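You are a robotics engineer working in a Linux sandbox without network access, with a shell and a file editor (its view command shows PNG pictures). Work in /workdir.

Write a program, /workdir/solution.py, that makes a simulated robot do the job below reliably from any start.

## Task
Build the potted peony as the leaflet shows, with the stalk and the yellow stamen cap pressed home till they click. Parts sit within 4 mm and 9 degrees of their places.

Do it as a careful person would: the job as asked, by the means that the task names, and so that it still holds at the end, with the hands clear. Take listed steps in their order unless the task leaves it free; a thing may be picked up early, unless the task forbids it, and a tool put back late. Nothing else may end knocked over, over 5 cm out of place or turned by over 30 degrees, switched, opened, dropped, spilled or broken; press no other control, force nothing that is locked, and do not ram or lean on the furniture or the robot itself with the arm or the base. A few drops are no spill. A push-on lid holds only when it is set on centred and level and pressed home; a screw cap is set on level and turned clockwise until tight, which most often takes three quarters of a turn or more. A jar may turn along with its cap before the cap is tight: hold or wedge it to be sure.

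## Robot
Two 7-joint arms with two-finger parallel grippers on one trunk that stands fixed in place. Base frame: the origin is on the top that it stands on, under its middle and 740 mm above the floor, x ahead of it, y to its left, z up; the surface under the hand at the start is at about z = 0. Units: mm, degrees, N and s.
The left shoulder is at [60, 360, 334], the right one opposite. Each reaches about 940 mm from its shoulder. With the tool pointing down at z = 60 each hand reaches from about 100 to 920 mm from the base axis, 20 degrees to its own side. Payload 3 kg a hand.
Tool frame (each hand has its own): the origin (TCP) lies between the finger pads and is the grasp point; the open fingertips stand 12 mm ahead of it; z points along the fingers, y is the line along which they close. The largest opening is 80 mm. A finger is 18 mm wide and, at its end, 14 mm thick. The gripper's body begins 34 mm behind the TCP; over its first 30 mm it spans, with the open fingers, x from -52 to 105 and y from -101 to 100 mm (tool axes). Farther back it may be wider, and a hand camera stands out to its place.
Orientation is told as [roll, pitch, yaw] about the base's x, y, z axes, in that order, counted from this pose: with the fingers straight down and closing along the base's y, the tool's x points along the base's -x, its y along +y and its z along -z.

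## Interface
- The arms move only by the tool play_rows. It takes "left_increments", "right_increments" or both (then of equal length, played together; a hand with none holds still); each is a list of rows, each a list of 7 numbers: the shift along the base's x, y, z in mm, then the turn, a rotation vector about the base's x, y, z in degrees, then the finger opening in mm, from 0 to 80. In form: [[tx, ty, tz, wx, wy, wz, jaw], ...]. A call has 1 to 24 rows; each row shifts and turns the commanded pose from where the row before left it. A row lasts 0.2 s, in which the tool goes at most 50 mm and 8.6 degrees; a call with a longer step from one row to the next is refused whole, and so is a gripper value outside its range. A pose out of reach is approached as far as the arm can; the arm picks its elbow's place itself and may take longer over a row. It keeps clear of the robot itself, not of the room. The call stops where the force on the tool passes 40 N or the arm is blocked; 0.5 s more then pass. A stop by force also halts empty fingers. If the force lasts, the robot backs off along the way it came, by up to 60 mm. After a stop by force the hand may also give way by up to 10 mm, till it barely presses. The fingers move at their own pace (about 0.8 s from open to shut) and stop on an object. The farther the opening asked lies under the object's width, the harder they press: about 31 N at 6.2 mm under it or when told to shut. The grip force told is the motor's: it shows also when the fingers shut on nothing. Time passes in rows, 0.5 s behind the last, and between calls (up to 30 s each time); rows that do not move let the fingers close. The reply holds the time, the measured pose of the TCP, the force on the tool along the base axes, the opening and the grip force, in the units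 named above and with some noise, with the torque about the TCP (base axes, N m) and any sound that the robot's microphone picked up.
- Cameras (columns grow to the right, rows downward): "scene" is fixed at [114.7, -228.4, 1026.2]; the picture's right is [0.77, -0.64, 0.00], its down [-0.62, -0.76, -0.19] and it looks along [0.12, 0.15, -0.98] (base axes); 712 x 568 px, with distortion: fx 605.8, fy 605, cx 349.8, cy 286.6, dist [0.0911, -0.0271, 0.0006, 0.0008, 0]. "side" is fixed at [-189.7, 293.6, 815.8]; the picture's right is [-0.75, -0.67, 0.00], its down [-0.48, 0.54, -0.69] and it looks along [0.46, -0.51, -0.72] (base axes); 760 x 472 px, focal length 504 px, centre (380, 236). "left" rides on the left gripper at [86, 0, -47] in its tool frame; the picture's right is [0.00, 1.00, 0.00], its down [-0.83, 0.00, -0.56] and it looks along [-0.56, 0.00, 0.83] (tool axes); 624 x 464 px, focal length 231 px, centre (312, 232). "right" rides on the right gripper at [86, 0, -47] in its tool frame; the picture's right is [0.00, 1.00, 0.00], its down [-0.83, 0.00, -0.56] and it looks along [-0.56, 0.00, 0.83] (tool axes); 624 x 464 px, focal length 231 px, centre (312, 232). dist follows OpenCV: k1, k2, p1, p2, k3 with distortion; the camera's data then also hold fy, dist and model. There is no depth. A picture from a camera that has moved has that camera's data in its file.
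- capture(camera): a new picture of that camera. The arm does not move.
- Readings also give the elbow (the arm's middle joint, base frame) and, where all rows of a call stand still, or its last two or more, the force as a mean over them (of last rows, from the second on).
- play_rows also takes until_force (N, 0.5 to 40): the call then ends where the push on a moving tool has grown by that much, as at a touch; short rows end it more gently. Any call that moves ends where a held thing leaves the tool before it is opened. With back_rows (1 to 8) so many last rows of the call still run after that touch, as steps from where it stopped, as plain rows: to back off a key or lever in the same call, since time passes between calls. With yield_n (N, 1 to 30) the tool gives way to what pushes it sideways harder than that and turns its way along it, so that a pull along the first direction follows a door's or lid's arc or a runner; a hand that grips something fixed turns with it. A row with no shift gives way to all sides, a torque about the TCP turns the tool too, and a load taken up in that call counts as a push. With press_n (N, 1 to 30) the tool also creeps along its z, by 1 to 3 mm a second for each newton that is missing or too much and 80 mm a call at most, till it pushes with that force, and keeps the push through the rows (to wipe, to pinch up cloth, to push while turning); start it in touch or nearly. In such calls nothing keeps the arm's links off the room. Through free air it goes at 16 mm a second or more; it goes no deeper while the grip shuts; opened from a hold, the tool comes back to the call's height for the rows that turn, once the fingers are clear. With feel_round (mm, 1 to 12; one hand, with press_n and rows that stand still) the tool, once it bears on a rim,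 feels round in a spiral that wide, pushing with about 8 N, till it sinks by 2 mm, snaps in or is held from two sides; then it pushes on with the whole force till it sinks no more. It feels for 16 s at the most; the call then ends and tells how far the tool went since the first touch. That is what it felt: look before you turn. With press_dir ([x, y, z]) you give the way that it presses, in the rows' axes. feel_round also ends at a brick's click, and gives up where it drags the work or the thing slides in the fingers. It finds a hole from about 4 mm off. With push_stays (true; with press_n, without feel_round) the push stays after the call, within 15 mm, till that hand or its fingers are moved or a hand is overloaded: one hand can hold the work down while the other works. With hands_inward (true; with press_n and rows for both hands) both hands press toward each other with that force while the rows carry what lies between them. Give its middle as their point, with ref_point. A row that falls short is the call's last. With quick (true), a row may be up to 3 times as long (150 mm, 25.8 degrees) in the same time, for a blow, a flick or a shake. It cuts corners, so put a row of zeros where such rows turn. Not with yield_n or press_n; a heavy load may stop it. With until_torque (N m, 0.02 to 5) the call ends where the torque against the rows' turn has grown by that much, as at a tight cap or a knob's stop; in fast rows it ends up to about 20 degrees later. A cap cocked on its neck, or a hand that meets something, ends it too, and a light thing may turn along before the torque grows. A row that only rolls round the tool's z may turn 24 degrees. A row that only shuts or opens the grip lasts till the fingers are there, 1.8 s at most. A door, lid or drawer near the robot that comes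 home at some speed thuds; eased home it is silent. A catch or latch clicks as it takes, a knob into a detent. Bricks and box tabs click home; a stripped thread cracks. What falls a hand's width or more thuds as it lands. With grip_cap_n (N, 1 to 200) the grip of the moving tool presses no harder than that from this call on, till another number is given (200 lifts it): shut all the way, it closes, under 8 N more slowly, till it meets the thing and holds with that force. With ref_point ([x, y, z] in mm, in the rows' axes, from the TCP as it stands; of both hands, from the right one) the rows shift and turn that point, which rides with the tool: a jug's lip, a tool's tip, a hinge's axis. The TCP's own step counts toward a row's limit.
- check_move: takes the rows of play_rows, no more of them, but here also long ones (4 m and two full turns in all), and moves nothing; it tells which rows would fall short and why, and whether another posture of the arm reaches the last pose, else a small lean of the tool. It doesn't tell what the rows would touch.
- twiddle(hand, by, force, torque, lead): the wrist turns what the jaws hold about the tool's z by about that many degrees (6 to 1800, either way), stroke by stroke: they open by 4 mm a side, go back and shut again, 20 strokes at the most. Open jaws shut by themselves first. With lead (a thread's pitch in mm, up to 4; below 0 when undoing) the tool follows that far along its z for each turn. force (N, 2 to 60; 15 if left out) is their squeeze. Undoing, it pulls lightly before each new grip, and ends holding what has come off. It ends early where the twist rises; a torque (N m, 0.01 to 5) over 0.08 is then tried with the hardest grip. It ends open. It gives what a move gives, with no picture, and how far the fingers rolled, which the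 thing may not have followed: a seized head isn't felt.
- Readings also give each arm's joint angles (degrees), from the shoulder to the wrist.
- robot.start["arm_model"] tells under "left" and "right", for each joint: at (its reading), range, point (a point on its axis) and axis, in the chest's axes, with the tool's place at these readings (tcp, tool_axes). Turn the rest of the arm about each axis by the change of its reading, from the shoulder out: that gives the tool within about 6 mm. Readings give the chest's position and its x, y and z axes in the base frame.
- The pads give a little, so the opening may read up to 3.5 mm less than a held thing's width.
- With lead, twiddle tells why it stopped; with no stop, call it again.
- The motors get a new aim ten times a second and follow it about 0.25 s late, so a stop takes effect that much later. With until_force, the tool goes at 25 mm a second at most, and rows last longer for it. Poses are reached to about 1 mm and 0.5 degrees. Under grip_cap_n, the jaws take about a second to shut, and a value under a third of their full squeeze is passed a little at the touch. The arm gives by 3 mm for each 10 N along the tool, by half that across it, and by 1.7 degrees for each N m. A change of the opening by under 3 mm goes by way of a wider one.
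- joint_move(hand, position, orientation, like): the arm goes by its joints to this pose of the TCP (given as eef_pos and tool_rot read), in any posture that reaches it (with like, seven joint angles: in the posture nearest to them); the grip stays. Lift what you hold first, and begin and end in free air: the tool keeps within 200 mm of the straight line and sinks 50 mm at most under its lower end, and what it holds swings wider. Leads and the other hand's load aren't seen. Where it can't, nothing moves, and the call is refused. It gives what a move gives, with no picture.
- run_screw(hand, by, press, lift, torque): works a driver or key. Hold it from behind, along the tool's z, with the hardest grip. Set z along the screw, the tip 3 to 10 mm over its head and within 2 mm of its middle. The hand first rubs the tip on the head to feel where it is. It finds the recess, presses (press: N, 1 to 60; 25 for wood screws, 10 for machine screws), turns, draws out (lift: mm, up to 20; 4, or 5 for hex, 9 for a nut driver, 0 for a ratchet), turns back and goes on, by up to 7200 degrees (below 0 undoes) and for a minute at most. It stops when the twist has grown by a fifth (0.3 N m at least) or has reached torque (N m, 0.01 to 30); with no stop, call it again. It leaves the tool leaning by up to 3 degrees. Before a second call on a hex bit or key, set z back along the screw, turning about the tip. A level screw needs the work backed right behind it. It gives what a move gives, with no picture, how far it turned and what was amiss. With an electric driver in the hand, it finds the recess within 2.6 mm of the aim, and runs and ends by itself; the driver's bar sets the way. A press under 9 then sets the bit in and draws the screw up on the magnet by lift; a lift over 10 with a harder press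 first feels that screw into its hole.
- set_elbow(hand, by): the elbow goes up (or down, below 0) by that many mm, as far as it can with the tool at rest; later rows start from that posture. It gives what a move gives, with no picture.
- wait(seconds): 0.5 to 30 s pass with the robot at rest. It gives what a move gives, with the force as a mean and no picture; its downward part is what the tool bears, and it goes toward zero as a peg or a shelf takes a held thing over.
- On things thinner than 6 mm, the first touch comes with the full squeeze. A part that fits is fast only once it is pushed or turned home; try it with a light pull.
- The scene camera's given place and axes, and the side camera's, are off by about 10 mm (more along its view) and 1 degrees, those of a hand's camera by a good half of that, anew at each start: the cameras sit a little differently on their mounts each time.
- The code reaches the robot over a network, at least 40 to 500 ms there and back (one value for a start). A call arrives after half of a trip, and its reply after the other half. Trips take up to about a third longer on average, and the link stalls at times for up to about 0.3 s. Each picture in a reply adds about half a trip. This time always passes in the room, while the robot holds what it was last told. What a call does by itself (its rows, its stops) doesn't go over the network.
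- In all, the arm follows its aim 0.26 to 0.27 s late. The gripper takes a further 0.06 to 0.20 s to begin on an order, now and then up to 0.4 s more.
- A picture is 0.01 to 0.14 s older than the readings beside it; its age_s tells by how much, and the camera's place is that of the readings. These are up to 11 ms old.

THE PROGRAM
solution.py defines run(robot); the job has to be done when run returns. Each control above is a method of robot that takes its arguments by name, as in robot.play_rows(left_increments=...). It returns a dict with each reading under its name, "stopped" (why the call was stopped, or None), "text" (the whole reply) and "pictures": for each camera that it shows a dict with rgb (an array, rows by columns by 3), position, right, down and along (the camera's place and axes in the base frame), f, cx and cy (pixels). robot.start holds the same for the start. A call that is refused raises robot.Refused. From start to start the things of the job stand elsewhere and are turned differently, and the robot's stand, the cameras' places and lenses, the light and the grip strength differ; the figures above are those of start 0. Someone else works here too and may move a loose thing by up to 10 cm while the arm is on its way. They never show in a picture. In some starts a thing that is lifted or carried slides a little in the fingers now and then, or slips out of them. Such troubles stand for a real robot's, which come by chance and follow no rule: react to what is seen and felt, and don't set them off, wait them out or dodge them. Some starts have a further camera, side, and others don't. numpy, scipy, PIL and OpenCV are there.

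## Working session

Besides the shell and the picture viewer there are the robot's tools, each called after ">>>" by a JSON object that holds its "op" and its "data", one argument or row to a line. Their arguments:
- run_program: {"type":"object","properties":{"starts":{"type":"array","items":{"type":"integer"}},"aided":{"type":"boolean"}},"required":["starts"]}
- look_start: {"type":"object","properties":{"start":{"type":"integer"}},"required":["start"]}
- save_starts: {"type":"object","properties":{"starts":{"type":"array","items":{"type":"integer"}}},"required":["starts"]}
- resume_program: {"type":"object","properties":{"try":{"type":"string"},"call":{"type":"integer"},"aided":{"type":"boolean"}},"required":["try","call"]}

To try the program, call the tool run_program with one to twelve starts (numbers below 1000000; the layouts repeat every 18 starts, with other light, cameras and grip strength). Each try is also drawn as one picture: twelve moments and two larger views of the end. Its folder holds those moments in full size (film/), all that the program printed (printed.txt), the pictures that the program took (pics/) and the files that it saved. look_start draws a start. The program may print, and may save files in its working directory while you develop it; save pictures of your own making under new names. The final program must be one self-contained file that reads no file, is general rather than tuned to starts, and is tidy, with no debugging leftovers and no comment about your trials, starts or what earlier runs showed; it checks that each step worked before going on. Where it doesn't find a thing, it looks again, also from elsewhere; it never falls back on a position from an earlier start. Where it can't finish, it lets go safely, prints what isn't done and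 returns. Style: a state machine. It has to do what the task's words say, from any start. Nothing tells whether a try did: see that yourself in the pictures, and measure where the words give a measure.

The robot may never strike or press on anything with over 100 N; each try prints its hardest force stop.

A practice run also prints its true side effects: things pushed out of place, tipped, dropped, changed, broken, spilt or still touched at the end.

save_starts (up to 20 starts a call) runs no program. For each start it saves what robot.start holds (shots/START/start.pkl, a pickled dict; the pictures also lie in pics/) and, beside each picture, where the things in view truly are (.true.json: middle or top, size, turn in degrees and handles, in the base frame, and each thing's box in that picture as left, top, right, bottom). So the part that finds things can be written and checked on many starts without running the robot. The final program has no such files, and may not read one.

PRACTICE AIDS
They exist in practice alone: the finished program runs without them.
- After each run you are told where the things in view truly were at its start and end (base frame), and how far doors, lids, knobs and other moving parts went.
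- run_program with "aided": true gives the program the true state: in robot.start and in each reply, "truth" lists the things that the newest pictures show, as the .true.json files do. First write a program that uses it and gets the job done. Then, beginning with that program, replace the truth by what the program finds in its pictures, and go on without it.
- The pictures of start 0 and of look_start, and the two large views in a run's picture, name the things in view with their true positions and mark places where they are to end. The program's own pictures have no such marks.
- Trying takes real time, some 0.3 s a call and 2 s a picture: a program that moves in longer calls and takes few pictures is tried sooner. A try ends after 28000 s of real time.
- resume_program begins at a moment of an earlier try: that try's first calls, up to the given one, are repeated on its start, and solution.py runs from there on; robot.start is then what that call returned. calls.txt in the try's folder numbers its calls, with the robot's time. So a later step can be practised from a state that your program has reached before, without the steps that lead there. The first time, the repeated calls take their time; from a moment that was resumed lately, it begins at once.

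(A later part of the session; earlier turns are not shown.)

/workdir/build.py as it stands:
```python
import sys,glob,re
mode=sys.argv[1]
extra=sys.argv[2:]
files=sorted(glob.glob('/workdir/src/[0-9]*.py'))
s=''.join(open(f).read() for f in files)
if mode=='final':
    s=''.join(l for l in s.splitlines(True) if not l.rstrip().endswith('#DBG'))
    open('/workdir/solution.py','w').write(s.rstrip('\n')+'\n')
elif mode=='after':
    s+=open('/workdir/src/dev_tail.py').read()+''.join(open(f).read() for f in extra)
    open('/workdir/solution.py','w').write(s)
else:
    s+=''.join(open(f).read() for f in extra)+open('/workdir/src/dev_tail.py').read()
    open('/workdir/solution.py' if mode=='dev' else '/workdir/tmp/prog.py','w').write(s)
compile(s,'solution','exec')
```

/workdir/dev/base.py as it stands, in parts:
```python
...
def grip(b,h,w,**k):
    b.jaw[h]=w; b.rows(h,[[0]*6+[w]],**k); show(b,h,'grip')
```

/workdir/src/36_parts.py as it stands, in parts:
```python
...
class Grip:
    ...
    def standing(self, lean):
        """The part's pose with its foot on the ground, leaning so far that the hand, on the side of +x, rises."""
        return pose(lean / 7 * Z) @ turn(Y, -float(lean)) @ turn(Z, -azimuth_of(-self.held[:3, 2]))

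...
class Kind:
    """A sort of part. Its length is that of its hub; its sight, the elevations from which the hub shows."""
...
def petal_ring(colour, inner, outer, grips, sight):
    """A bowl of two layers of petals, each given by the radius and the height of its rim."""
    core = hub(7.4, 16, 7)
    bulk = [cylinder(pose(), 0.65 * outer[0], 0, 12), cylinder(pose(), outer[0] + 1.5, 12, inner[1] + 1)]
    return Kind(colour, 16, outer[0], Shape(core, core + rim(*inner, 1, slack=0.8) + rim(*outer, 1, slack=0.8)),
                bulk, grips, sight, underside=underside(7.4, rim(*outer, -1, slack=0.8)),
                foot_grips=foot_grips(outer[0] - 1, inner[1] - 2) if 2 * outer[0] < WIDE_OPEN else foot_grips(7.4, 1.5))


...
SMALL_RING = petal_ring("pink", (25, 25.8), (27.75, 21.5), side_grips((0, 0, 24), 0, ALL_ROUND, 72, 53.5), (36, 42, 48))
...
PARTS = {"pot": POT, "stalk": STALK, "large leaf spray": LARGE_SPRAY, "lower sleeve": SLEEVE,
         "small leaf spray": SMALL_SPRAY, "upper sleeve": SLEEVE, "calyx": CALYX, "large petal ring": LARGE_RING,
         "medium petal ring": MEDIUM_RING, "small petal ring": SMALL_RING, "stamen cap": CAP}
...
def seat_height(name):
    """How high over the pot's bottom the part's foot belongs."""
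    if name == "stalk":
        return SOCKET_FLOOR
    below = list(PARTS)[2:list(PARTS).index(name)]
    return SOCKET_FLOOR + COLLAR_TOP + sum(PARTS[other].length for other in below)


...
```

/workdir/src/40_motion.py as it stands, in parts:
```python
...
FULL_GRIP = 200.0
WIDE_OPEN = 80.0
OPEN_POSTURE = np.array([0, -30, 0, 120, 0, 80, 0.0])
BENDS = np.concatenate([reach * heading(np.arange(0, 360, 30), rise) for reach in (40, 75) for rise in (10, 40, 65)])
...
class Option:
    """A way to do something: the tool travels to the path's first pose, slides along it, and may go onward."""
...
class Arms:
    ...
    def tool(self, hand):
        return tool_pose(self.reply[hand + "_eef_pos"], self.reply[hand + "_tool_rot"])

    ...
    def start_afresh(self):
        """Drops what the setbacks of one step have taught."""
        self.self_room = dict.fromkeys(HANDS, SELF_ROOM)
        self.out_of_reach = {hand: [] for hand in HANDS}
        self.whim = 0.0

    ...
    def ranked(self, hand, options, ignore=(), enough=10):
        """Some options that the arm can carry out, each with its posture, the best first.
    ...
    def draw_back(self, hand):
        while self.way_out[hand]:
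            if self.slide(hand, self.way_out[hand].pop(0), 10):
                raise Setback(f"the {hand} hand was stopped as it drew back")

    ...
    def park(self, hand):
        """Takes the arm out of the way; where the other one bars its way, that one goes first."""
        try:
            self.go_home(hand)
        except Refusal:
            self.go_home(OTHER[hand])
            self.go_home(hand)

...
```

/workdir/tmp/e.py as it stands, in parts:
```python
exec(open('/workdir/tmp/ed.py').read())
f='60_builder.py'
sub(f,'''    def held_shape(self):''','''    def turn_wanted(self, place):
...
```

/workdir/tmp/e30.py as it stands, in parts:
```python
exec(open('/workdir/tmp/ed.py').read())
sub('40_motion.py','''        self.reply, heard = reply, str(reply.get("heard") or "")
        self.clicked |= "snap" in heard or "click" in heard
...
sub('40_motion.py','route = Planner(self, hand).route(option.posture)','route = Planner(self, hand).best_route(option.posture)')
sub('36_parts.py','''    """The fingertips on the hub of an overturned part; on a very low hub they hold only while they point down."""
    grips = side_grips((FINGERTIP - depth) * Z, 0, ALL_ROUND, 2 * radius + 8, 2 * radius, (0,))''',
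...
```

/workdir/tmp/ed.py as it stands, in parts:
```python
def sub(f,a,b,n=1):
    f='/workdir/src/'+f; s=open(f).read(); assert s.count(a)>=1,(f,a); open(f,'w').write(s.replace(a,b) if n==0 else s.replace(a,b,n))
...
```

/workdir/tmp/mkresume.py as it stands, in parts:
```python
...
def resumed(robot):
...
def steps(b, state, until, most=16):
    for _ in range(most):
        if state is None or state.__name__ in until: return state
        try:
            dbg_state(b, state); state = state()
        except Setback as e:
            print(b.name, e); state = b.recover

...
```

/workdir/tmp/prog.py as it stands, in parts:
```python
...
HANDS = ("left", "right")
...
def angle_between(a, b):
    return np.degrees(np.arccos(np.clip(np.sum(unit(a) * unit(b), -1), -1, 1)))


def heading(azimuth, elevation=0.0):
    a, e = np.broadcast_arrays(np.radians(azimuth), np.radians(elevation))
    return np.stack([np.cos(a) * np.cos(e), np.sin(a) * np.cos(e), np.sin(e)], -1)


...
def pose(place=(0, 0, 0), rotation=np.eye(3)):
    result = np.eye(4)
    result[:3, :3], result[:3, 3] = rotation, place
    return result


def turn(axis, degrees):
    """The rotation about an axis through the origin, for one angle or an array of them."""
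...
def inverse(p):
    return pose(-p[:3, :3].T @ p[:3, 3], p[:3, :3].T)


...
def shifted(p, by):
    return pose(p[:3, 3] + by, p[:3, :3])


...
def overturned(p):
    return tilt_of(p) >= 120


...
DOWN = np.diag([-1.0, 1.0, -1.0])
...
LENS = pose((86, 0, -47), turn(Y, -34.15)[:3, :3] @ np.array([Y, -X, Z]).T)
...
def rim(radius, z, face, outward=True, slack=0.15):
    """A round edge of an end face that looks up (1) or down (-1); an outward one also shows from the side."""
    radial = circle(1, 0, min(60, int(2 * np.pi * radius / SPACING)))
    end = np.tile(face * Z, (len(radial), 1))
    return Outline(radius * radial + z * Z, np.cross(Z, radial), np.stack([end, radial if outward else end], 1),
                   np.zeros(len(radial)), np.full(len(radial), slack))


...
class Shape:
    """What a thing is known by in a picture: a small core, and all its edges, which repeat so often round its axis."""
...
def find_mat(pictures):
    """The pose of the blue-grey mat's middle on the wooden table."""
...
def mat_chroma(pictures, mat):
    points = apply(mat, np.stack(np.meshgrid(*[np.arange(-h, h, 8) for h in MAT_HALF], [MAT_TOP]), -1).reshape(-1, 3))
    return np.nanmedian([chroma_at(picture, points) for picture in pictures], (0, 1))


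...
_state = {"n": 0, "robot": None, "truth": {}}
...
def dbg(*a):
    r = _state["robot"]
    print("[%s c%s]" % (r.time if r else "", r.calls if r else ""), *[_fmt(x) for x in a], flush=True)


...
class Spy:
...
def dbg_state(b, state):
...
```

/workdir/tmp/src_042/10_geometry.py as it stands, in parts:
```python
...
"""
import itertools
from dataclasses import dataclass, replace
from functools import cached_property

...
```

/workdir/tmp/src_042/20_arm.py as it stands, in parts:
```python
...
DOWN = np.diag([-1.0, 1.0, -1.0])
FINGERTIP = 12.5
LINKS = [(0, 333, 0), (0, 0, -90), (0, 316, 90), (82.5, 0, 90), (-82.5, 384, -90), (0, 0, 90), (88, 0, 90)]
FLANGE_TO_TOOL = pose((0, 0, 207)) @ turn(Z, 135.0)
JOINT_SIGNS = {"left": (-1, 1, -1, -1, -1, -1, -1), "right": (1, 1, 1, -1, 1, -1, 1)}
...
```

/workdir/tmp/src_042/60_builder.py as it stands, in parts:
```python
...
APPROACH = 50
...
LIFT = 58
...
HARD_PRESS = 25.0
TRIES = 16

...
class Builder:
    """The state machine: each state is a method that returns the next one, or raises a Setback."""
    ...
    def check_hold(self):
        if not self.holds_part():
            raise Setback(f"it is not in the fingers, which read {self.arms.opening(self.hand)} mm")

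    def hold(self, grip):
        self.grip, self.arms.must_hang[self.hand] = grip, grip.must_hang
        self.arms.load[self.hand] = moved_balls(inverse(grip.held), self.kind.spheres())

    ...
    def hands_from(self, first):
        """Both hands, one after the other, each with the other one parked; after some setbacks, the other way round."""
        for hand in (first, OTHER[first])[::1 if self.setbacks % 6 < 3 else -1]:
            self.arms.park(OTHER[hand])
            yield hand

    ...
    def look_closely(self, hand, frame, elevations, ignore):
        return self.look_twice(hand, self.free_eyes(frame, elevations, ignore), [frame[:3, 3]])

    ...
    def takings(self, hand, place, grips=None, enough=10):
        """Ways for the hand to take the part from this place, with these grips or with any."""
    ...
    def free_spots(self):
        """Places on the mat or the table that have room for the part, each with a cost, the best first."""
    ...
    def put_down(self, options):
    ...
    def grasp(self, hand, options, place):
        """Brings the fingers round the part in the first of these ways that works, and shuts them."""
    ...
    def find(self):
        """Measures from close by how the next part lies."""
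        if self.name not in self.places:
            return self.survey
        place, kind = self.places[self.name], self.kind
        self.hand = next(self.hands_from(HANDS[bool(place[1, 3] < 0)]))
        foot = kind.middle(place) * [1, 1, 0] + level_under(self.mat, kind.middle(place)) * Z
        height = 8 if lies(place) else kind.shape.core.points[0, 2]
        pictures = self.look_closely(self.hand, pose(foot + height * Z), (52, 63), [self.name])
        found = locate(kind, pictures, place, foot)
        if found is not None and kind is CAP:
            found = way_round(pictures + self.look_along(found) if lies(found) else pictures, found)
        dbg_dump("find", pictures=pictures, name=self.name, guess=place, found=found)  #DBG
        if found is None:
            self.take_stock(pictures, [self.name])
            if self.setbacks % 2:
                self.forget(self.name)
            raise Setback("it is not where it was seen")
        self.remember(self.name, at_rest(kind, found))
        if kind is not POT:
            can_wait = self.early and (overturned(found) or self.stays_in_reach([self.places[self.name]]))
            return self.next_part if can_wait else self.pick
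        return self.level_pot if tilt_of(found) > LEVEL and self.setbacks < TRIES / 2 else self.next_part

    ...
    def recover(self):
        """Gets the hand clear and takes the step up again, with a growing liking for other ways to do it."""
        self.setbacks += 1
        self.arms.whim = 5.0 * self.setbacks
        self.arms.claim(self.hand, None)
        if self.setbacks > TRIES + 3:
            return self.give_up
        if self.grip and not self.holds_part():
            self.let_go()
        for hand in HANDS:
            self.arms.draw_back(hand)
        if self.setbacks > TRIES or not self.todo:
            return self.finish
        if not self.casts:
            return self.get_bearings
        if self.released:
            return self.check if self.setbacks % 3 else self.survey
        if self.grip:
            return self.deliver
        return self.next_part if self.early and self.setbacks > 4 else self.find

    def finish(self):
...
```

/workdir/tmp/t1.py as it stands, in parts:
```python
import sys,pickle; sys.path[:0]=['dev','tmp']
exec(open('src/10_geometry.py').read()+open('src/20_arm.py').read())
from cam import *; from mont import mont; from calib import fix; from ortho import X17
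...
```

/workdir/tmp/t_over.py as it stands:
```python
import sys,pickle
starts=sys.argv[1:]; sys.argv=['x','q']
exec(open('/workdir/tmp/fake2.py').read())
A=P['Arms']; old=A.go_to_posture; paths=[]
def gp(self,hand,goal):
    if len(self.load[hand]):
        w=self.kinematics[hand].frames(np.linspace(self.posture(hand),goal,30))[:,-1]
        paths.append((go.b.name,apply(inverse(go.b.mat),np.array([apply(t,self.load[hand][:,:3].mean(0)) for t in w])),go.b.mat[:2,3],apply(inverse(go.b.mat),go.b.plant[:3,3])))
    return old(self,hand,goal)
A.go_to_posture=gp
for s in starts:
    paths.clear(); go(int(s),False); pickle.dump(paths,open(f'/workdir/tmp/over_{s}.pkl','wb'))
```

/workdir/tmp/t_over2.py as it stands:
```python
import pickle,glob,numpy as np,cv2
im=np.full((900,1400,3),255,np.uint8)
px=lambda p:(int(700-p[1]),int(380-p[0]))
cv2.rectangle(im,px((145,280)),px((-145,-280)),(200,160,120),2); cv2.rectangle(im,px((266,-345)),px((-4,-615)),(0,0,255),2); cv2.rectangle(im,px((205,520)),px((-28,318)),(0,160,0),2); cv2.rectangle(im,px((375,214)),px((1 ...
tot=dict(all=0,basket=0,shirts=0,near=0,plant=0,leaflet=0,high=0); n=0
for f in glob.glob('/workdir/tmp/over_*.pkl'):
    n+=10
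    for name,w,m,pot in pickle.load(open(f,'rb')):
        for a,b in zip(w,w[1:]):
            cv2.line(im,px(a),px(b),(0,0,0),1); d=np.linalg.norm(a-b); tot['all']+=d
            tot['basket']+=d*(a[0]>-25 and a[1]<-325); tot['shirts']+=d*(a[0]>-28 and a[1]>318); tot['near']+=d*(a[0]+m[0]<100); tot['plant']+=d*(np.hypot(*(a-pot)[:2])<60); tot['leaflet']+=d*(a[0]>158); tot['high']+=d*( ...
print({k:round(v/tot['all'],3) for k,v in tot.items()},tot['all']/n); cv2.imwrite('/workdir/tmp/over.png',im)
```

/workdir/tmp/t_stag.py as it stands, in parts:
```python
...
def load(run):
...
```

```bash
cd /workdir && cat > tmp/e31.py <<'E'
exec(open('/workdir/tmp/ed.py').read())
sub('10_geometry.py','import itertools\n','import itertools\nimport re\n')
sub('40_motion.py','WIDE_OPEN = 80.0\n','')
sub('20_arm.py','FINGERTIP = 12.5\n','FINGERTIP = 12.5\nWIDE_OPEN = 80.0\n')
sub('36_parts.py','''    return Kind(colour, 16, outer[0], Shape(core, core + rim(*inner, 1, slack=0.8) + rim(*outer, 1, slack=0.8)),
                bulk, grips, sight, underside=underside(7.4, rim(*outer, -1, slack=0.8)),
                foot_grips=foot_grips(outer[0] - 1, inner[1] - 2) if 2 * outer[0] < WIDE_OPEN else foot_grips(7.4, 1.5))''',
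'''    hold = (outer[0] - 1, inner[1] - 2) if 2 * outer[0] < WIDE_OPEN else (7.4, 1.5)
    return Kind(colour, 16, outer[0], Shape(core, core + rim(*inner, 1, slack=0.8) + rim(*outer, 1, slack=0.8)),
                bulk, grips, sight, underside=underside(7.4, rim(*outer, -1, slack=0.8)), foot_grips=foot_grips(*hold))''')
E
python3 tmp/e31.py; cat src/50_survey.py; sed -n 1,60p src/20_arm.py
```

```text
# ---------------------------------------------------------------------------------------------------- the overview

def table_grid(step, height):
    xs, ys = np.arange(-100, 760, step), np.arange(-740, 740, step)
    return np.stack(np.broadcast_arrays(xs[:, None], ys[None, :], float(height)), -1)


def ground_grid(mat):
    """A fine grid of the places where a part may have its foot."""
    grid = table_grid(MAP_STEP, 0)
    return grid + level_under(mat, grid)[..., None] * Z


def middle_of(layers):
    """The median over the pictures that show a place; NaN where none does."""
    ordered, count = np.sort(layers, 0), np.isfinite(layers).sum(0)
    return np.take_along_axis(ordered, np.maximum(count - 1, 0)[None] // 2, 0)[0]


def chroma_at(picture, points):
    """The picture's chroma at the points; NaN where it does not show them."""
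    return np.where(picture.shows(points)[..., None], sample(picture.chroma(), picture.project(points)), np.nan)


def find_mat(pictures):
    """The pose of the blue-grey mat's middle on the wooden table."""
    step = 2.5
    grid = table_grid(step, MAT_TOP)
    blueness = np.clip(middle_of(np.array([chroma_at(p, grid) @ [-1, 1] for p in pictures])), -0.55, 0.1)
    blueness = np.nan_to_num(blueness - np.nanmean(blueness)).astype(np.float32)
    offsets = np.stack(np.broadcast_arrays(np.arange(-76, 77)[:, None], np.arange(-128, 129)[None, :], 0), -1) * step
    best = 0, None
    for yaw in np.arange(-6, 6.1, 1.0):
        beyond = (np.abs(apply(turn(Z, -yaw), offsets))[..., :2] - MAT_HALF).max(-1)
        kernel = (-np.clip(beyond / step, -1, 1) * (np.abs(beyond) < 15)).astype(np.float32)
        score = cv2.filter2D(blueness, -1, 2 * kernel / np.abs(kernel).sum(), borderType=cv2.BORDER_CONSTANT)
        if score.max() > best[0]:
            best = score.max(), pose(grid[np.unravel_index(score.argmax(), score.shape)] * [1, 1, 0]) @ turn(Z, yaw)
    dbg("mat", best[0], best[1], azimuth_of(best[1][:3, 0]))  #DBG
    if best[0] < 0.08:
        raise Setback("the mat is not to be seen")
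    return best[1]


def overviews(eye, target, roll):
    """Views of the target from about this eye, with about this roll."""
    return [Option(abs(twist) / 3 + rise / 4 + lift / 4, [viewing_pose(eye + rise * Z, target, roll + twist, lift)])
            for twist in (0, -20, 20, -45, 45, -80, 80) for rise in (0, 50) for lift in (0, 20)]


def first_views(hand):
    return overviews(np.array([400, 230 * SIDE[hand], 440]), np.array([310, 80 * SIDE[hand], 0]), 0)


# Eye and target for the left hand in the mat's frame, and the camera's roll; the right hand's are mirrored.
TABLE_VIEWS = [((-110, 210, 400), (-120, 230, 0), 0), ((-120, 50, 400), (-150, 50, 0), -25),
               ((70, 250, 400), (80, 250, 0), 25), ((60, 60, 400), (60, 60, 0), -20)]
OUTER_VIEWS = [((-60, 440, 400), (-230, 500, 0), 0), ((-160, 490, 380), (-300, 530, 0), 0),
               ((-30, 500, 340), (-170, 540, 0), 0)]
LEAFLET_VIEWS = [((40, 90, 330), (230, 20, 130), 0), ((130, 0, 380), (210, 0, 100), -75),
                 ((60, 200, 340), (220, 40, 120), 80), ((150, 110, 390), (200, 30, 90), 150)]


def survey_views(hand, mat, views):
    mirror = np.array([1, SIDE[hand], 1])
    return [overviews(apply(mat, eye * mirror), apply(mat, target * mirror), roll * SIDE[hand])
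            for eye, target, roll in views]


# Chroma less that of the mat, which takes out the cast of the camera and the light.
COLOURS = {"ground": [(0, 0), (0.23, -0.27), (0.1, -0.07), (-0.8, 0)], "green": [(-0.25, -0.57)], "pale": [(0.28, 0)],
           "pink": [(0.6, 0.14), (1.05, 0.22)], "yellow": [(0.27, -1.0)]}
MAP_STEP = 2.0
LEVEL = 2.5


def mat_chroma(pictures, mat):
    points = apply(mat, np.stack(np.meshgrid(*[np.arange(-h, h, 8) for h in MAT_HALF], [MAT_TOP]), -1).reshape(-1, 3))
    return np.nanmedian([chroma_at(picture, points) for picture in pictures], (0, 1))


def colour_maps(pictures, casts, grid, screens):
    """The table from above: how much of each colour each place of the grid has in most pictures."""
    shares = {colour: [] for colour in COLOURS}
    for picture in pictures:
        chroma = (chroma_at(picture, grid) - casts[picture.hand]).astype(np.float32)
        rays = grid[::3, ::3] - picture.eye
        hidden = free_ranges(picture.eye, unit(rays), screens) < np.linalg.norm(rays, axis=-1)
        hidden |= angle_between(rays, -Z) > 58
        chroma[cv2.resize(hidden.astype(np.uint8), chroma.shape[1::-1]) > 0] = np.nan
        nearness = {colour: sum(((chroma[..., 0] - red) ** 2 + (chroma[..., 1] - blue) ** 2 + 0.002) ** -2
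                                for red, blue in samples) for colour, samples in COLOURS.items()}
        for colour in COLOURS:
            shares[colour].append(nearness[colour] / sum(nearness.values()))
    return {colour: np.nan_to_num(middle_of(np.array(layers))) for colour, layers in shares.items()}


def spot(kind, maps, ground, taken):
    """Where, outside of the solids, the part's footprint stands out best: its pose on the ground, or None."""
    share = maps[kind.colour].copy()
    marked = share > 0.02
    share[marked] *= Solids(taken).clearances(ground[marked][:, None] + 16 * Z, 0.0) > 1
    half = int(max(kind.radius, kind.length / 2) / MAP_STEP) + 12
    span = np.arange(-half, half + 1) * MAP_STEP
    offsets = np.stack(np.broadcast_arrays(span[:, None], span, 0.0), -1)
    best, margin = (0.45 if kind.radius > 40 else 0.28, None), 8 if kind.rolls else 4
    spins = np.arange(0, 360 / kind.shape.folds, 8.0) if kind.shape.folds else [0.0]
    for spin in np.arange(0, 180, 2.5) if kind is STALK else spins:
        beyond = kind.footprint(apply(turn(Z, -spin), offsets))
        inside, around = beyond < -1, (beyond > margin) & (beyond < margin + 8)
        score = cv2.filter2D(share, -1, inside / inside.sum() - around / around.sum(), borderType=cv2.BORDER_CONSTANT)
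        if score.max() > best[0]:
            best = score.max(), pose(ground[np.unravel_index(score.argmax(), score.shape)]) @ turn(Z, spin)
    dbg("  spot", kind.colour, kind.radius, best[0], best[1] if best[1] is None else best[1][:2, 3])  #DBG
    return best[1]


def on_its_side(kind, middle, azimuth):
    return pose(middle) @ turn(Z, float(azimuth)) @ turn(Y, 90.0) @ pose(-kind.length / 2 * Z)


def at_rest(kind, found):
    """The measured pose made true to the mat or the table, where it lies about flat on one of them."""
    axis = found[:3, 2] * [1, 1, 0] if lies(found) else Z
    pivot = kind.length / 2 if lies(found) else kind.shape.core.points[0, 2]
    flat = with_axis(found @ pose(pivot * Z), axis) @ pose(-pivot * Z)
    bottom = flat[2, 3] - kind.radius * lies(found)
    ground = MAT_TOP * (bottom > MAT_TOP / 2)
    level = angle_between(found[:3, 2], axis) < (LEVEL if kind is POT else 4) and abs(bottom - ground) < 3
    return shifted(flat, (ground - bottom) * Z) if level else found


def resting_poses(kind, place, foot):
    """Guesses at how a part that was seen over this foot may rest: upright, leaning, or on its side."""
    if kind is STALK:
        return [place] + [on_its_side(kind, foot + 6 * Z, azimuth_of(-place[:3, 2]))] * int(lies(place))
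    upright = turned_about(pose(foot), kind.shape.core.points[0, 2], leanings(12 if kind is POT else 48, 12))
    return list(upright) + [on_its_side(kind, foot + 8 * Z, azimuth) for azimuth in range(0, 360, 15)] * kind.rolls


def locate(kind, pictures, place, foot):
    """How the part that was seen at about this place, over this foot, lies in two close pictures, or None."""
    sides = [(kind.shape, resting_poses(kind, place, foot))]
    if kind.underside:
        sides.append((kind.underside, pose(foot + (kind.height - 1) * Z, DOWN) @ leanings(24, 12)))
    fits = [(shape, shape.fit(pictures, guesses, (15, 15, 9))) for shape, guesses in sides]
    fits = [(shape.merit(pictures, found), found) for shape, found in fits if found is not None]
    return max(fits, key=lambda fit: fit[0], default=(0, None))[1]


def way_round(pictures, cap):
    """The cap's outline fits end for end too: the picture that looks most onto an end tells if the bore is there."""
    picture = max(pictures, key=lambda p: abs(unit(p.eye - CAP.middle(cap)) @ cap[:3, 2]))
    both = [refine(CAP.shape.whole, pictures, place, 3) for place in (cap, end_for_end(cap, 17.2))]
    foot_first, top_first = sorted(both, key=lambda place: (picture.eye - CAP.middle(cap)) @ place[:3, 2])
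    circles = [apply(foot_first, circle(radius, 0, 24)) for radius in (2.5, 6.2)]
    bore, face = [sample(np.float32(picture.rgb[..., 1]), picture.project(points[points[:, 2] > foot_first[2, 3] - 1]))
                  for points in circles]
    dbg("  bore", np.percentile(bore, 70) / np.median(face))  #DBG
    return foot_first if np.percentile(bore, 70) < 0.75 * np.median(face) else top_first


# ---------------------------------------------------------------------------------------------------- close views

SWIVELS = np.array([turn(Z, float(roll)) @ turn(X, -float(lift)) for roll in range(0, 360, 30) for lift in (12, 28)])


def eyes_round(frame, elevations, ranges=(125, 165, 205)):
    """Places for the camera all round the frame's z, each with a cost."""
    middle = elevations[len(elevations) // 2]
    return [((distance - ranges[0]) / 4 + abs(elevation - middle) / 3,
             apply(frame, distance * heading(azimuth, elevation)))
            for azimuth in range(0, 360, 20) for elevation in elevations for distance in ranges]


def apart_from(pictures, centre, eyes):
    """The eyes from which the centre is seen across the ways that the pictures show it, the squarest cheapest."""
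    for picture in pictures:
        angles = [angle_between(eye - centre, picture.eye - centre) for _, eye in eyes]
        eyes = [(cost + max(0, 55 - angle, angle - 120) / 1.5, eye)
                for (cost, eye), angle in zip(eyes, angles) if angle > 30]
    return eyes


def seek_plant(pictures, plant, built):
    """Where the plant, built of these parts, may have been moved to: the pose that suits the pictures best."""
    top = PARTS[built[-1]]
    outline = POT.shape.whole + wall(40, 25, 45, 1.0)
    if top.colour != "green":
        outline = top.shape.whole.raised(seat_height(built[-1]), 0.8)
    if top is not POT:
        outline += stalk_tip(TIP_HEIGHT, TIP_HEIGHT - seat_height(list(PARTS)[len(built)]))
    steps = np.arange(-112, 113, 3.5)
    poses = np.array([shifted(plant, (x, y, 0)) for x in steps for y in steps if np.hypot(x, y) < 114])
    total, count = agreement(outline, pictures, poses, wide=True)
    best = np.argmax(total - 0.2 * count)
    dbg("  plant sought", total[best] / max(count[best], 1), count[best], poses[best])  #DBG
    moved = total[best] > 0.24 * count[best] + 10 and np.linalg.norm(poses[best] - plant) > 6
    return poses[best] if moved else plant


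def line_is_free(eye, point, solids, from_point=12):
    reach = np.linalg.norm(eye - point)
    return solids.clearances(point + np.arange(from_point, reach, 4)[:, None] * unit(eye - point), 0.0) > 1.5


def views_from(eyes, marks):
    """Ways to look from the eyes with the marks above the fingers, and well below the picture's upper edge."""
    options = []
    for cost, eye in eyes:
        cameras = with_axis(pose(eye, DOWN), np.mean(marks, 0) - eye) @ SWIVELS
        framed = ((marks - eye) @ cameras[:, :3, :3] @ (Y + Z) > 22).all(1)
        options += [Option(cost, [tool]) for tool in cameras[framed] @ inverse(LENS)]
    return options


# ---------------------------------------------------------------------------------------------------- the arm's shape

DOWN = np.diag([-1.0, 1.0, -1.0])
FINGERTIP = 12.5
WIDE_OPEN = 80.0
LINKS = [(0, 333, 0), (0, 0, -90), (0, 316, 90), (82.5, 0, 90), (-82.5, 384, -90), (0, 0, 90), (88, 0, 90)]
FLANGE_TO_TOOL = pose((0, 0, 207)) @ turn(Z, 135.0)
JOINT_SIGNS = {"left": (-1, 1, -1, -1, -1, -1, -1), "right": (1, 1, 1, -1, 1, -1, 1)}
JOINT_ZEROS = np.array([0, 0, 0, 0, 0, 180, 45.0])
LEAN_BACK = 55
JOINT_LEVERS = np.array([11, 12, 8, 10, 4.5, 5, 2.2])
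LINK_BALLS = [
    np.r_[balls((-12, 0, 10), (-75, 0, 10), 2, 100), balls((0, 0, 110), (0, 0, 110), 1, 70)],
    np.r_[balls((0, -75, 0), (0, -25, 0), 2, 66), balls((0, -10, -90), (0, 0, -160), 2, 66)],
    np.r_[balls((0, 0, 75), (0, 0, 25), 2, 66), balls((0, -90, 15), (0, -170, 0), 3, 66)],
    np.r_[balls((0, 0, -100), (20, 10, -55), 2, 64), balls((82, 55, 0), (82, 15, 0), 2, 64)],
    np.r_[balls((0, 0, 55), (0, 0, 15), 2, 64), balls((-82, 100, 0), (-60, 55, 10), 2, 64)],
    np.r_[balls((0, 0, -225), (0, 25, -185), 2, 62), balls((0, 65, -145), (0, 85, -55), 4, 44),
          balls((0, 78, 0), (0, 35, 0), 2, 58)],
    np.r_[balls((0, 0, 5), (45, 5, 5), 2, 55), balls((88, 35, 0), (88, -15, 0), 3, 54)],
    np.r_[balls((0, 0, 78), (0, 0, 78), 1, 52), balls((-52, -52, 80), (52, 52, 80), 5, 32)],
]
LINK_MIRRORS = [(1, -1, 1, 1), (1, -1, 1, 1), (1, 1, -1, 1), (1, -1, 1, 1), (1, 1, -1, 1), (1, -1, 1, 1),
                (1, 1, -1, 1), (1, 1, 1, 1)]
PALM_BALLS = np.r_[
    balls((0, -70, -67), (0, 70, -67), 7, 33), balls((0, -72, -96), (0, 72, -96), 5, 35),
    balls((11, -89, -45), (11, 89, -45), 9, 12), balls((-11, -89, -45), (-11, 89, -45), 9, 12),
    balls((0, -88, -62), (0, -88, -110), 3, 19), balls((0, 88, -62), (0, 88, -110), 3, 19),
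    balls((-41, -11, -54), (-41, -11, -76), 2, 14), balls((-41, 11, -54), (-41, 11, -76), 2, 14)]
CAMERA_BALLS = np.r_[balls((95, -8, -64), (95, 8, -64), 2, 21.5), balls((74, 0, -77), (44, 0, -94), 3, 12)]
WRIST_BALLS = balls((0, 0, -130), (0, 0, -205), 2, 50)
FINGER_BALLS = np.r_[
    balls((-7, 2, FINGERTIP - 2), (7, 2, FINGERTIP - 2), 2, 2),
    balls((-7, 12, FINGERTIP - 2), (7, 12, FINGERTIP - 2), 2, 2),
    balls((0, 7, 3), (0, 8, -6), 2, 8.5), balls((0, 14, -17), (0, 17, -28), 2, 11)]


def finger_balls(opening):
    finger = FINGER_BALLS + [0, opening / 2, 0, 0]
    return np.r_[finger, finger * [1, -1, 1, 1]]


def hand_balls(opening):
    return np.r_[PALM_BALLS, CAMERA_BALLS, finger_balls(opening)]


def tool_pose(place, angles):
    return pose(place, Rotation.from_euler("xyz", angles, degrees=True).as_matrix() @ DOWN)


def tool_angles(p):
    r = p[:3, :3] @ DOWN
    pitch = np.arctan2(-r[2, 0], np.hypot(r[0, 0], r[1, 0]))
    yaw = np.arctan2(r[1, 0], r[0, 0])
    rest = turn(Z, -np.degrees(yaw))[:3, :3] @ r
    return np.degrees([np.arctan2(-rest[1, 2], rest[1, 1]), pitch, yaw])


class Kinematics:
    """One arm's joints: where its links are, and which postures reach a pose."""
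```

```bash
cd /workdir && cat > tmp/e32.py <<'E'
exec(open('/workdir/tmp/ed.py').read())
sub('60_builder.py','TRIES = 16','TRIES = 24')
sub('60_builder.py','TRIES / 2','TRIES / 3',0)
sub('60_builder.py','self.arms.whim = 5.0 * self.setbacks','self.arms.whim = 5.0 * (self.setbacks % 10)')
sub('60_builder.py','with a growing liking for other ways','with more or less of a liking for other ways')
sub('60_builder.py','''        return self.next_part if self.early and self.setbacks > 4 else self.find
''','''        if self.early and self.setbacks > 4:
            return self.next_part
        return self.find if self.setbacks % 6 else self.survey
''')
E
python3 tmp/e32.py && python3 build.py lib && export OMP_NUM_THREADS=1 && cat > tmp/mk84.py <<'E'
import sys,pickle
__name__='x'
exec(open('/workdir/tmp/t_stag.py').read())
P=load('/workdir/runs/042_start84')
mat=find_mat(P[:18]); casts={h:mat_chroma([p for p in P[:18] if p.hand==h],mat) for h in HANDS}
mount={p.hand:inverse(p.tool@LENS)@p.camera for p in P}
pot=pose((265,-97,8)); names=list(PARTS)
places={'pot':pot}|{n:pot@pose(seat_height(n)*Z) for n in names[1:9]}
places['large leaf spray']=places['large leaf spray']@turn(Z,138.); places['small leaf spray']=places['small leaf spray']@turn(Z,200.)
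pickle.dump(dict(b=dict(mat=mat,places=places,casts=casts,todo=names[9:],early=[],hand='right'),arms=dict(mount_error=mount)),open('/workdir/tmp/st84.pkl','wb'))
print(mat[:3,3])
E
sed -i 's/^__name__=.x.$//' tmp/mk84.py; python3 tmp/mk84.py 2>&1 | tail -3; (OVER="small petal ring" timeout 500 python3 tmp/fake2.py q 12 2>&1 | cut -c1-200) & timeout 500 python3 tmp/t_over.py 0 | cut -c1-200; wait
```

```text
[ 365. -100.    0.]
== start 12 pot [265. -97.]
    Not done: turning the small leaf spray by -60 degrees ['stagger'] s72
    The peony is built. ['finish'] s132
   calls 711 cpu 45 noroute 1 depths [29, 35, 13, 35, 13, 35, 35, 25, 18, 7] lean [0, 0, 0, 0, 0, 0, 31, 35, 0, 90, 0]
== start 0 pot [ 264. -161.]
   moved early lower sleeve [ 365. -173.] -> [395. -75.] 
fake: rows fell short [ 36. -44.  10. 171.   9.  53.  91.]
    Not done: turning the small leaf spray by -60 degrees ['stagger'] s75
    small petal ring: no free way for the arm ['pick'] s114
   moved  small petal ring [  81. -156.] -> [370. 150.] 
   moved  stamen cap [169. 138.] -> [340. 159.] lies
   moved  stamen cap [340. 159.] -> [345. 150.] 
    The peony is built. ['finish'] s156
   calls 840 cpu 121 noroute 24 depths [29, 35, 13, 35, 13, 35, 35, 25, 18, 7] lean [12, 0, 0, 0, 0, 12, 0, 31, 26, 12, 0, 0, 43, 0]
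```

```bash
cd /workdir && export OMP_NUM_THREADS=1 && (nohup sh -c "seq 1 17 | xargs -P 2 -I{} sh -c 'python3 tmp/t_over.py {} > tmp/over_{}.log 2>&1'" >/dev/null 2>&1 &) ; cat > tmp/body84.py <<'E'
def run(robot):
    b = resumed(robot)
    steps(b, b.survey, ["next_part", "finish"], 22)
E
python3 tmp/mkresume.py tmp/st84.pkl tmp/body84.py
```

```text
(no output)
```

>>> {"op": "resume_program", "data": {
  "try": "042_start84",
  "call": 625
}}

```text
start 84: the program ran to its end; ended at 1264 s after 134 calls; force stops 0; side effects: none; picture: runs/046_start84/film.png
truly, at the start (base frame, mm): weighted pot middle [265.0, -97.0, 41.0], turned -169.0 degrees; large leaf spray middle [431.0, 80.0, 18.0], turned -90.0 degrees; stem sleeve middle [182.0, 55.0, 13.0], turned -170.0 degrees; small leaf spray middle [168.0, 172.0, 10.0], turned 58.0 degrees; stem sleeve middle [418.0, -90.0, 21.0], turned -113.0 degrees; calyx middle [293.0, 136.0, 15.0], turned -31.0 degrees; large petal ring middle [377.0, -251.0, 24.0], turned -76.0 degrees; medium petal ring middle [186.0, -341.0, 16.0], turned 88.0 degrees; small petal ring middle [208.0, -233.0, 16.0], turned 113.0 degrees; flower stalk middle [482.0, -351.0, 113.0], turned -90.0 degrees; stamen cap middle [434.0, -368.0, 18.0], turned -132.0 degrees; leaflet middle [626.0, -91.0, 133.0], turned -90.0 degrees; peony board middle [365.0, -100.0, 18.0], turned -90.0 degrees; teal t-shirt middle [493.0, -572.0, 26.0]; shirt basket middle [495.0, -580.0, 30.0], turned -90.0 degrees
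truly, at the end (base frame, mm): weighted pot middle [265.0, -97.0, 41.0], turned -169.0 degrees; large leaf spray middle [254.0, -87.0, 110.0], turned 137.0 degrees; stem sleeve middle [265.0, -96.0, 169.0], turned 154.0 degrees; small leaf spray middle [254.0, -101.0, 150.0], turned -161.0 degrees; stem sleeve middle [266.0, -97.0, 128.0], turned -114.0 degrees; calyx middle [264.0, -98.0, 189.0], turned -161.0 degrees; large petal ring middle [265.0, -97.0, 212.0], turned -149.0 degrees; medium petal ring middle [265.0, -97.0, 228.0], turned 111.0 degrees; small petal ring middle [265.0, -97.0, 241.0], turned 52.0 degrees; flower stalk middle [265.0, -97.0, 149.0], turned -15.0 degrees; stamen cap middle [434.0, -368.0, 18.0], turned -132.0 degrees; peony board middle [365.0, -100.0, 18.0], turned -90.0 degrees; teal t-shirt middle [493.0, -572.0, 26.0]; leaflet middle [626.0, -91.0, 133.0], turned -90.0 degrees; shirt basket middle [495.0, -580.0, 30.0], turned -90.0 degrees
.885]
[1093.7 c36]   fit [9, 10] [0.97 1.11] [57. 57.] [42. 61. 62. 44.] [ 204.  -279.5   17.7] z[ 0.232  0.278 -0.932]
[1093.7 c36] pick ['small petal ring'] right s3 cpu 10
[1115.4 c45]   still at [0.18] [143] [-1. -1.  0.]
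small petal ring it has moved
[1115.4 c45] recover ['small petal ring'] right s4 cpu 14
[1115.4 c45] find ['small petal ring'] right s5 cpu 14
[1128.6 c52]   fit [12, 13] [0.35 1.13] [69. 69.] [102. 104. 102.   4.] [ 207.4 -273.2    2.4] z[-0.241 -0.385  0.891]
[1128.6 c52]   fit [12, 13] [0.21 0.75] [57. 57.] [9. 7. 9. 7.] [ 207.3 -282.3   25.7] z[-0.185  0.148 -0.972]
[1128.6 c52]   spot pink 27.75 0.50 [ 208. -276.]
small petal ring it is not where it was seen
[1128.6 c52] recover ['small petal ring'] right s6 cpu 17
[1128.6 c52] find ['small petal ring'] right s7 cpu 17
[1128.6 c52] survey ['small petal ring'] right s8 cpu 17
[1168.0 c81]   spot pink 27.75 0.61 [ 204. -280.]
[1168.0 c81]   spot yellow 8 0.99 [ 434. -370.]
[1168.0 c81] find ['small petal ring'] right s9 cpu 23
[1181.1 c88]   fit [22, 23] [1.09 1.12] [69. 69.] [163. 155. 166. 156.] [ 207.3 -272.9    2.7] z[-0.23  -0.401  0.887]
[1181.1 c88]   fit [22, 23] [0.63 0.95] [57. 57.] [22. 17. 33. 17.] [ 204.3 -280.2   18.9] z[ 0.231  0.161 -0.96 ]
[1181.1 c88] pick ['small petal ring'] right s10 cpu 26
[1198.0 c95]   still at [0.32] [189] [ 1. -1.  0.]
[1207.0 c101]   shut 54.50 53.50 [-0.91  0.05  0.6 ] 2.59
[1209.9 c103] deliver ['small petal ring'] right s11 cpu 29
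[1209.9 c103] carry ['small petal ring'] right s12 cpu 29
[1212.2 c105] refused right [  60.    6.  -62.  158. -164.  -14.  -75.] [ 53. -13. -35. 154. -70.  31. -97.]
[1220.4 c109] aim ['small petal ring'] right s13 cpu 30
[1232.6 c117]   fit [25, 26] [0.71 0.79] [66. 66.] [59.] [265.8 -97.2   7.9] z[-0.001 -0.001  1.   ]
[1232.6 c117]   fit [25, 26] [1.08 0.9 ] [69. 69.] [110. 113. 110. 113.] [266.6 -98.4 315. ] z[0.024 0.011 1.   ]
[1232.6 c117]   eyes [(122, 131), (83, 129)]
[1232.6 c117]   in hand [2.15 0.48 0.02] tilt 1.60 tcp r,h 1.17 27.30 lean 28.92 was 30.01
[1232.6 c117]   plant [ 0.51 -0.36 -0.11] [265.51 -97.36 253.89]
[1232.6 c117] thread ['small petal ring'] right s14 cpu 34
[1243.2 c122]   threaded 18 18.69 [-0.5, 0.1, -1.9] 53.40
[1243.2 c122] release ['small petal ring'] right s15 cpu 34
[1247.7 c125] check ['small petal ring'] right s16 cpu 34
[1263.7 c134]   fit [27, 28] [0.79 0.86] [69. 69.] [102.] [264.7 -96.8 227.5] z[0.008 0.016 1.   ]
[1263.7 c134]   seat [-0.81  0.55 -0.89] 1.00 0.04
```

```bash
cd /workdir && head -12 runs/046_start84/printed.txt | cut -c1-200; ls runs/046_start84/pics | grep png | tr '\n' ' '; cat tmp/lib.py | cut -c1-220; sed -n 95,185p src/34_outline.py
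```

```text
[0 c0] survey ['small petal ring'] right s1 cpu 1
[1077.4 c28]   spot pink 27.75 0.65 [ 204. -280.]
[1077.4 c28]   spot yellow 8 0.99 [ 434. -370.]
[1077.4 c28] find ['small petal ring'] right s2 cpu 7
[1093.7 c36]   fit [9, 10] [1.06 1.13] [69. 69.] [176. 170. 176. 110.] [ 208.  -273.3    3.5] z[-0.246 -0.394  0.885]
[1093.7 c36]   fit [9, 10] [0.97 1.11] [57. 57.] [42. 61. 62. 44.] [ 204.  -279.5   17.7] z[ 0.232  0.278 -0.932]
[1093.7 c36] pick ['small petal ring'] right s3 cpu 10
[1115.4 c45]   still at [0.18] [143] [-1. -1.  0.]
small petal ring it has moved
[1115.4 c45] recover ['small petal ring'] right s4 cpu 14
[1115.4 c45] find ['small petal ring'] right s5 cpu 14
[1128.6 c52]   fit [12, 13] [0.35 1.13] [69. 69.] [102. 104. 102.   4.] [ 207.4 -273.2    2.4] z[-0.241 -0.385  0.891]
681_right.png 686_left.png 689_left.png 693_left.png 696_left.png 701_right.png 704_right.png 707_right.png 710_right.png 713_right.png 718_right.png 728_right.png 732_right.png 735_right.png 740_left.png 743_left.png 746_left.png 749_left.png 755_right.png 758_right.png 761_right.png 764_right.png 768_right.png 772_right.png 779_right.png 798_left.png 801_left.png 815_left.png 819_left.png import sys,glob,pickle,time,subprocess
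sys.path[:0]=['/workdir/tmp']
from mont import mont
exec(''.join(open(f).read() for f in sorted(glob.glob('/workdir/src/[0-9]*.py')))+'\nif "run" not in globals(): run=None\n'+open('/workdir/src/dev_tail.py').read())
def pic(run,n,camera=None):
    d=pickle.load(open(f'{run}/p{n:03d}.pkl','rb')); p=Picture.__new__(Picture); p.__dict__.update(d); p.rgb=cv2.imdecode(d['png'],1)
    if camera is not None: p.camera=camera
    return p
def dumps(pattern,tag):
    for run in sorted(glob.glob('/workdir/runs/'+pattern)):
        for f in sorted(glob.glob(run+'/d[0-9]*.pkl')):
            d=pickle.load(open(f,'rb'))
            if d['tag']==tag:
                d['pictures']=[pic(run,n,c) for n,c in zip(d['pictures'],d['cameras'])]; d['run']=run.split('/')[-1]; d['file']=f.split('/')[-1][:-4]; yield d
def label(im,t):
    im=np.ascontiguousarray(im); cv2.putText(im,t,(3,13),0,.42,(0,255,255),1); return im
def zoom(p,X,half=22,size=240,gamma=.7):
    uv=p.project(np.array(X,float)); r=half*p.focal/apply(inverse(p.camera),X)[2]
    M=np.array([[2*r/size,0,uv[0]-r],[0,2*r/size,uv[1]-r]])
    im=cv2.warpAffine(p.rgb[:,:,::-1],M,(size,size),flags=cv2.INTER_CUBIC|cv2.WARP_INVERSE_MAP)
    return (255*(im/255.)**gamma).astype(np.uint8),(lambda q:(q-uv+r)*size/(2*r))
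def save(ims,cols,name='a'): cv2.imwrite(f'/workdir/tmp/{name}.png',mont(ims,cols))
def overlay(p,outline,P,half=22,size=240,X=None,text=''):
    X=apply(P,outline.points[0]*Z) if X is None else X
    im,m=zoom(p,X,half,size); im=np.ascontiguousarray(im)
    _,px,_,sh=outline.seen(p,P[None])
    for q in m(px[0][sh[0]]): cv2.circle(im,(int(q[0]*4),int(q[1]*4)),3,(255,0,255) if outline.__dict__.get('c') is None else (0,255,255),-1,shift=2)
    return label(im,text)
def tpose(t,h):
    c=np.array(t['centre'],float)
    if 'spray' in t['name']: c-=heading(t['yaw'])*(17 if 'large' in t['name'] else 12)
    c[2]=t['foot_top_z'][0]
    return pose(c)@turn(Z,float(t['yaw']))
        corner, start = np.floor(pixels[shown].min(0)), np.floor(moves.min(0))
        spots = np.round(pixels[shown] - corner).astype(int)
        stencil = np.zeros((*(spots.max(0)[::-1] + 1), 2), np.float32)
        np.add.at(stencil, (spots[:, 1], spots[:, 0]), doubled(across[shown]))
        size = (spots.max(0) + moves.max(0) - start).astype(int) + 3
        window = cv2.warpAffine(picture.edges, np.c_[np.eye(2), -corner - start], tuple(size))
        merits += sample(cv2.matchTemplate(window, stencil, cv2.TM_CCORR), moves - start) - 0.3 * shown.sum()
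    return merits.max(), shifted(guess, shifts[merits.argmax()])


def turned_about(p, pivot, rotations):
    """The pose turned about a point on its z, by each of the rotations in its own axes."""
    return p @ pose(pivot * Z) @ rotations @ pose(-pivot * Z)


def leanings(most, step):
    """Rotations that lean z in all directions, by up to so many degrees."""
    return np.array([pose()] + [turn(heading(azimuth), float(step * k)) for k in range(1, int(most / step) + 1)
                                for azimuth in np.arange(6 * k) * 60 / k])


def refine(outline, pictures, guess, firmness):
    """The pose that lays the outline on the nearest edges; its axis stays within about so many degrees."""
    found, steps = guess, np.arange(-5, 5.1, 0.5)
    for width in 2.5, 2, 1.5, 1.2, 1, 1, 1:
        pivot = apply(found, outline.points[0] * Z)
        axis = np.outer(found[:3, 2], found[:3, 2])
        terms = [np.eye(3, 6) * 0.3, np.c_[np.zeros((3, 3)), (np.eye(3) - axis) * 57 / firmness + 5 * axis]]
        misses = [np.zeros(3), np.cross(found[:3, 2], guess[:3, 2]) * 57 / firmness]
        for picture in pictures:
            points, pixels, across, shown = [a[0] for a in outline.seen(picture, found[None])]
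            points, pixels, across = points[shown], pixels[shown], across[shown]
            lines = pixels[:, None] + steps[:, None] * across[:, None]
            dx, dy = [sample(slope, lines) * across[:, None, [k]] for k, slope in enumerate(picture.slopes)]
            strength = np.linalg.norm(dx + dy, axis=-1)
            before, peak, after = strength[:, :-2], strength[:, 1:-1], strength[:, 2:]
            offsets = steps[1:-1] + 0.25 * (after - before) / np.maximum(2 * peak - before - after, 1e-6)
            rates = np.stack([((picture.project(points + 0.01 * way) - pixels) * across).sum(1) * 100
                              for way in np.eye(3)], 1)
            slack = np.hypot(outline.slack[shown] * np.linalg.norm(rates, axis=1), 0.3)[:, None]
            trust = ((peak >= before) & (peak > after)) * peak ** 2 / (peak ** 2 + FAINT ** 2) \
                * np.exp(-0.5 * (offsets / (2 * width * slack)) ** 2)
            pick = np.arange(len(points)), trust.argmax(1)
            weights = np.sqrt(trust[pick]) / slack[:, 0] / 3
            terms.append(np.c_[rates, np.cross(points - pivot, rates)] * weights[:, None])
            misses.append(offsets[pick] * weights)
        step = np.linalg.lstsq(np.concatenate(terms), np.concatenate(misses), rcond=None)[0]
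        found = pose(pivot + step[:3], Rotation.from_rotvec(step[3:]).as_matrix()) @ pose(-pivot) @ found
    return found


@dataclass(eq=False)
class Shape:
    """What a thing is known by in a picture: a small core, and all its edges, which repeat so often round its axis."""
    core: Outline
    whole: Outline
    folds: int = 0

    def swing(self, pictures, guess):
        """The guess leant and spun about its core to where the far edges fit best."""
        spins = turn(Z, np.arange(0, 360 / self.folds, 3.0) if self.folds else np.zeros(1))
        rotations = (leanings(12, 3)[:, None] @ spins).reshape(-1, 4, 4)
        poses = turned_about(guess, self.core.points[0, 2], rotations)
        total, count = agreement(self.whole, pictures, poses, wide=True)
        return poses[np.argmax(total - 0.2 * count)]

    def merit(self, pictures, place):
        total, count = agreement(self.whole, pictures, place[None])
        return total[0] - 0.3 * count[0]

    def fit(self, pictures, guesses, reach, firmness=15):
        """The pose near one of the guesses that the pictures bear out, or None; what was expected needs less proof."""
        placed = sorted((best_shift(self.core, pictures, guess, reach) for guess in guesses), key=lambda p: -p[0])
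        poses = [refine(self.core, pictures, p, min(firmness, 5)) for _, p in placed[:4]]
        if self.whole is not self.core:
            poses = [refine(self.whole, pictures, self.swing(pictures, p), firmness) for p in poses]
        best = max(poses, key=lambda p: self.merit(pictures, p))
        total, count = np.array([agreement(self.core, [picture], best[None]) for picture in pictures])[..., 0].T
        surprise = np.linalg.norm(apply(best - guesses[0], self.core.points[0] * Z) * [1, 1, 0.5])
        need = count * (0.38 if len(guesses) == 1 and surprise < 3.2 else 0.5)
        dbg_fit(self, pictures, poses, best, total, count)  #DBG
        return best if (total >= 0.8 * need).all() and total.sum() > need.sum() and count.min() >= 20 else None

    def still_at(self, picture, place):
        """Whether the picture gives no cause to doubt that the thing is at this place."""
        nearest = best_shift(self.whole, [picture], place, (2, 2, 0))[1]
        total, count = agreement(self.whole, [picture], nearest[None])
        dbg("  still at", total / np.maximum(count, 1), count, nearest[:3, 3] - place[:3, 3])  #DBG
        return count[0] < 25 or total[0] > 0.3 * count[0]
```

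```bash
cd /workdir && cat > tmp/e33.py <<'E'
exec(open('/workdir/tmp/ed.py').read())
sub('60_builder.py','''        pictures = self.look_closely(self.hand, pose(foot + height * Z), (52, 63), [self.name])
''','''        elevations = (63, 72) if self.setbacks % 4 == 1 else (52, 63)
        pictures = self.look_closely(self.hand, pose(foot + height * Z), elevations, [self.name])
''')
E
python3 tmp/e33.py; cat > tmp/probe_flip.py <<'E'


def steps(b, state, until, most=16):
    for _ in range(most):
        if state is None or state.__name__ in until: return state
        try:
            dbg_state(b, state); state = state()
        except Setback as e:
            print(b.name, e); state = b.recover


def lay_face_down(b):
    arms, place, kind = b.arms, b.places[b.name], b.kind
    grips = [g for g in kind.grips if 41 < angle_between(g.held[:3, 2], -Z) and (g.cost == 0 or kind is SMALL_RING and g.cost > 33)]
    for b.hand in b.hands_from(b.hand):
        options = b.takings(b.hand, place, grips)
        if options: break
    option = b.grasp(b.hand, options, place)
    b.hold(option.detail); arms.draw_back(b.hand); b.check_hold(); options = []
    for (cost, spot), spin, tilt in itertools.product(b.free_spots()[:20], np.arange(0, 360, 30.0), (108., 116., 124.)):
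        t = np.radians(tilt); h = kind.radius * np.sin(t) - (kind.height - 4) * np.cos(t) + 3
        place = pose(spot + h * Z) @ turn(Z, spin) @ turn(Y, -tilt) @ b.grip.standing(0); tool = place @ b.grip.held
        options.append(Option(cost - 3 * tilt, [shifted(tool, LIFT * Z), shifted(tool, 10 * Z), tool], 80., [tool @ pose(-APPROACH * Z)],
                              pose(spot + kind.height * Z - heading(spin) * kind.radius, DOWN)))
    b.put_down(arms.ranked(b.hand, options))


def run(robot):
    _state["robot"] = robot = Spy(robot)
    b = Builder(robot)
    steps(b, b.get_bearings, ["next_part"])
    for name in NAMES:
        b.early = [name]; b.setbacks = 0; b.arms.start_afresh()
        steps(b, b.find, ["pick", "next_part"])
        if name not in b.places: dbg("RESULT lost", name); continue
        if not overturned(b.places[name]):
            try:
                lay_face_down(b)
            except Setback as e:
                dbg("RESULT no setup", e); steps(b, b.recover, ["find", "next_part"]); continue
            steps(b, b.find, ["pick", "next_part"])
        if name not in b.places or not overturned(b.places[name]): dbg("RESULT not overturned"); continue
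        b.setbacks = 0; b.arms.start_afresh()
        end = steps(b, b.pick, ["find", "next_part", "survey"])
        dbg("RESULT", name, end and end.__name__, b.setbacks)
    for hand in HANDS: b.arms.park(hand)


NAMES = ["small petal ring"] * 3
E
python3 build.py after tmp/probe_flip.py; python3 tmp/t_over2.py; grep -h calls tmp/over_*.log | cut -c1-32 | tr '\n' ' '; grep -h "SKIP\|Not done" tmp/over_*.log | grep -v turning
```

```text
{'all': np.float64(1.0), 'basket': np.float64(0.009), 'shirts': np.float64(0.0), 'near': np.float64(0.001), 'plant': np.float64(0.133), 'leaflet': np.float64(0.016), 'high': np.float64(0.014)} 545.6049845639394
   calls 786 cpu 60 noroute 7 de    calls 797 cpu 58 noroute 0 de    calls 698 cpu 47 noroute 0 de    calls 675 cpu 49 noroute 0 de    calls 716 cpu 46 noroute 1 de    calls 680 cpu 37 noroute 0 de    calls 719 cpu 49 noroute 0 de    calls 706 cpu 49 noroute 0 de    calls 728 cpu 56 noroute 1 de    calls 667 cpu 47 noroute 0 de    calls 706 cpu 48 noroute 0 de    calls 682 cpu 50 noroute 0 de    calls 725 cpu 60 noroute 0 de    calls 725 cpu 49 noroute 0 de    calls 736 cpu 44 noroute 0 de    calls 663 cpu 45 noroute 1 de    calls 689 cpu 45 noroute 0 de    calls 783 cpu 60 noroute 0 de 
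```

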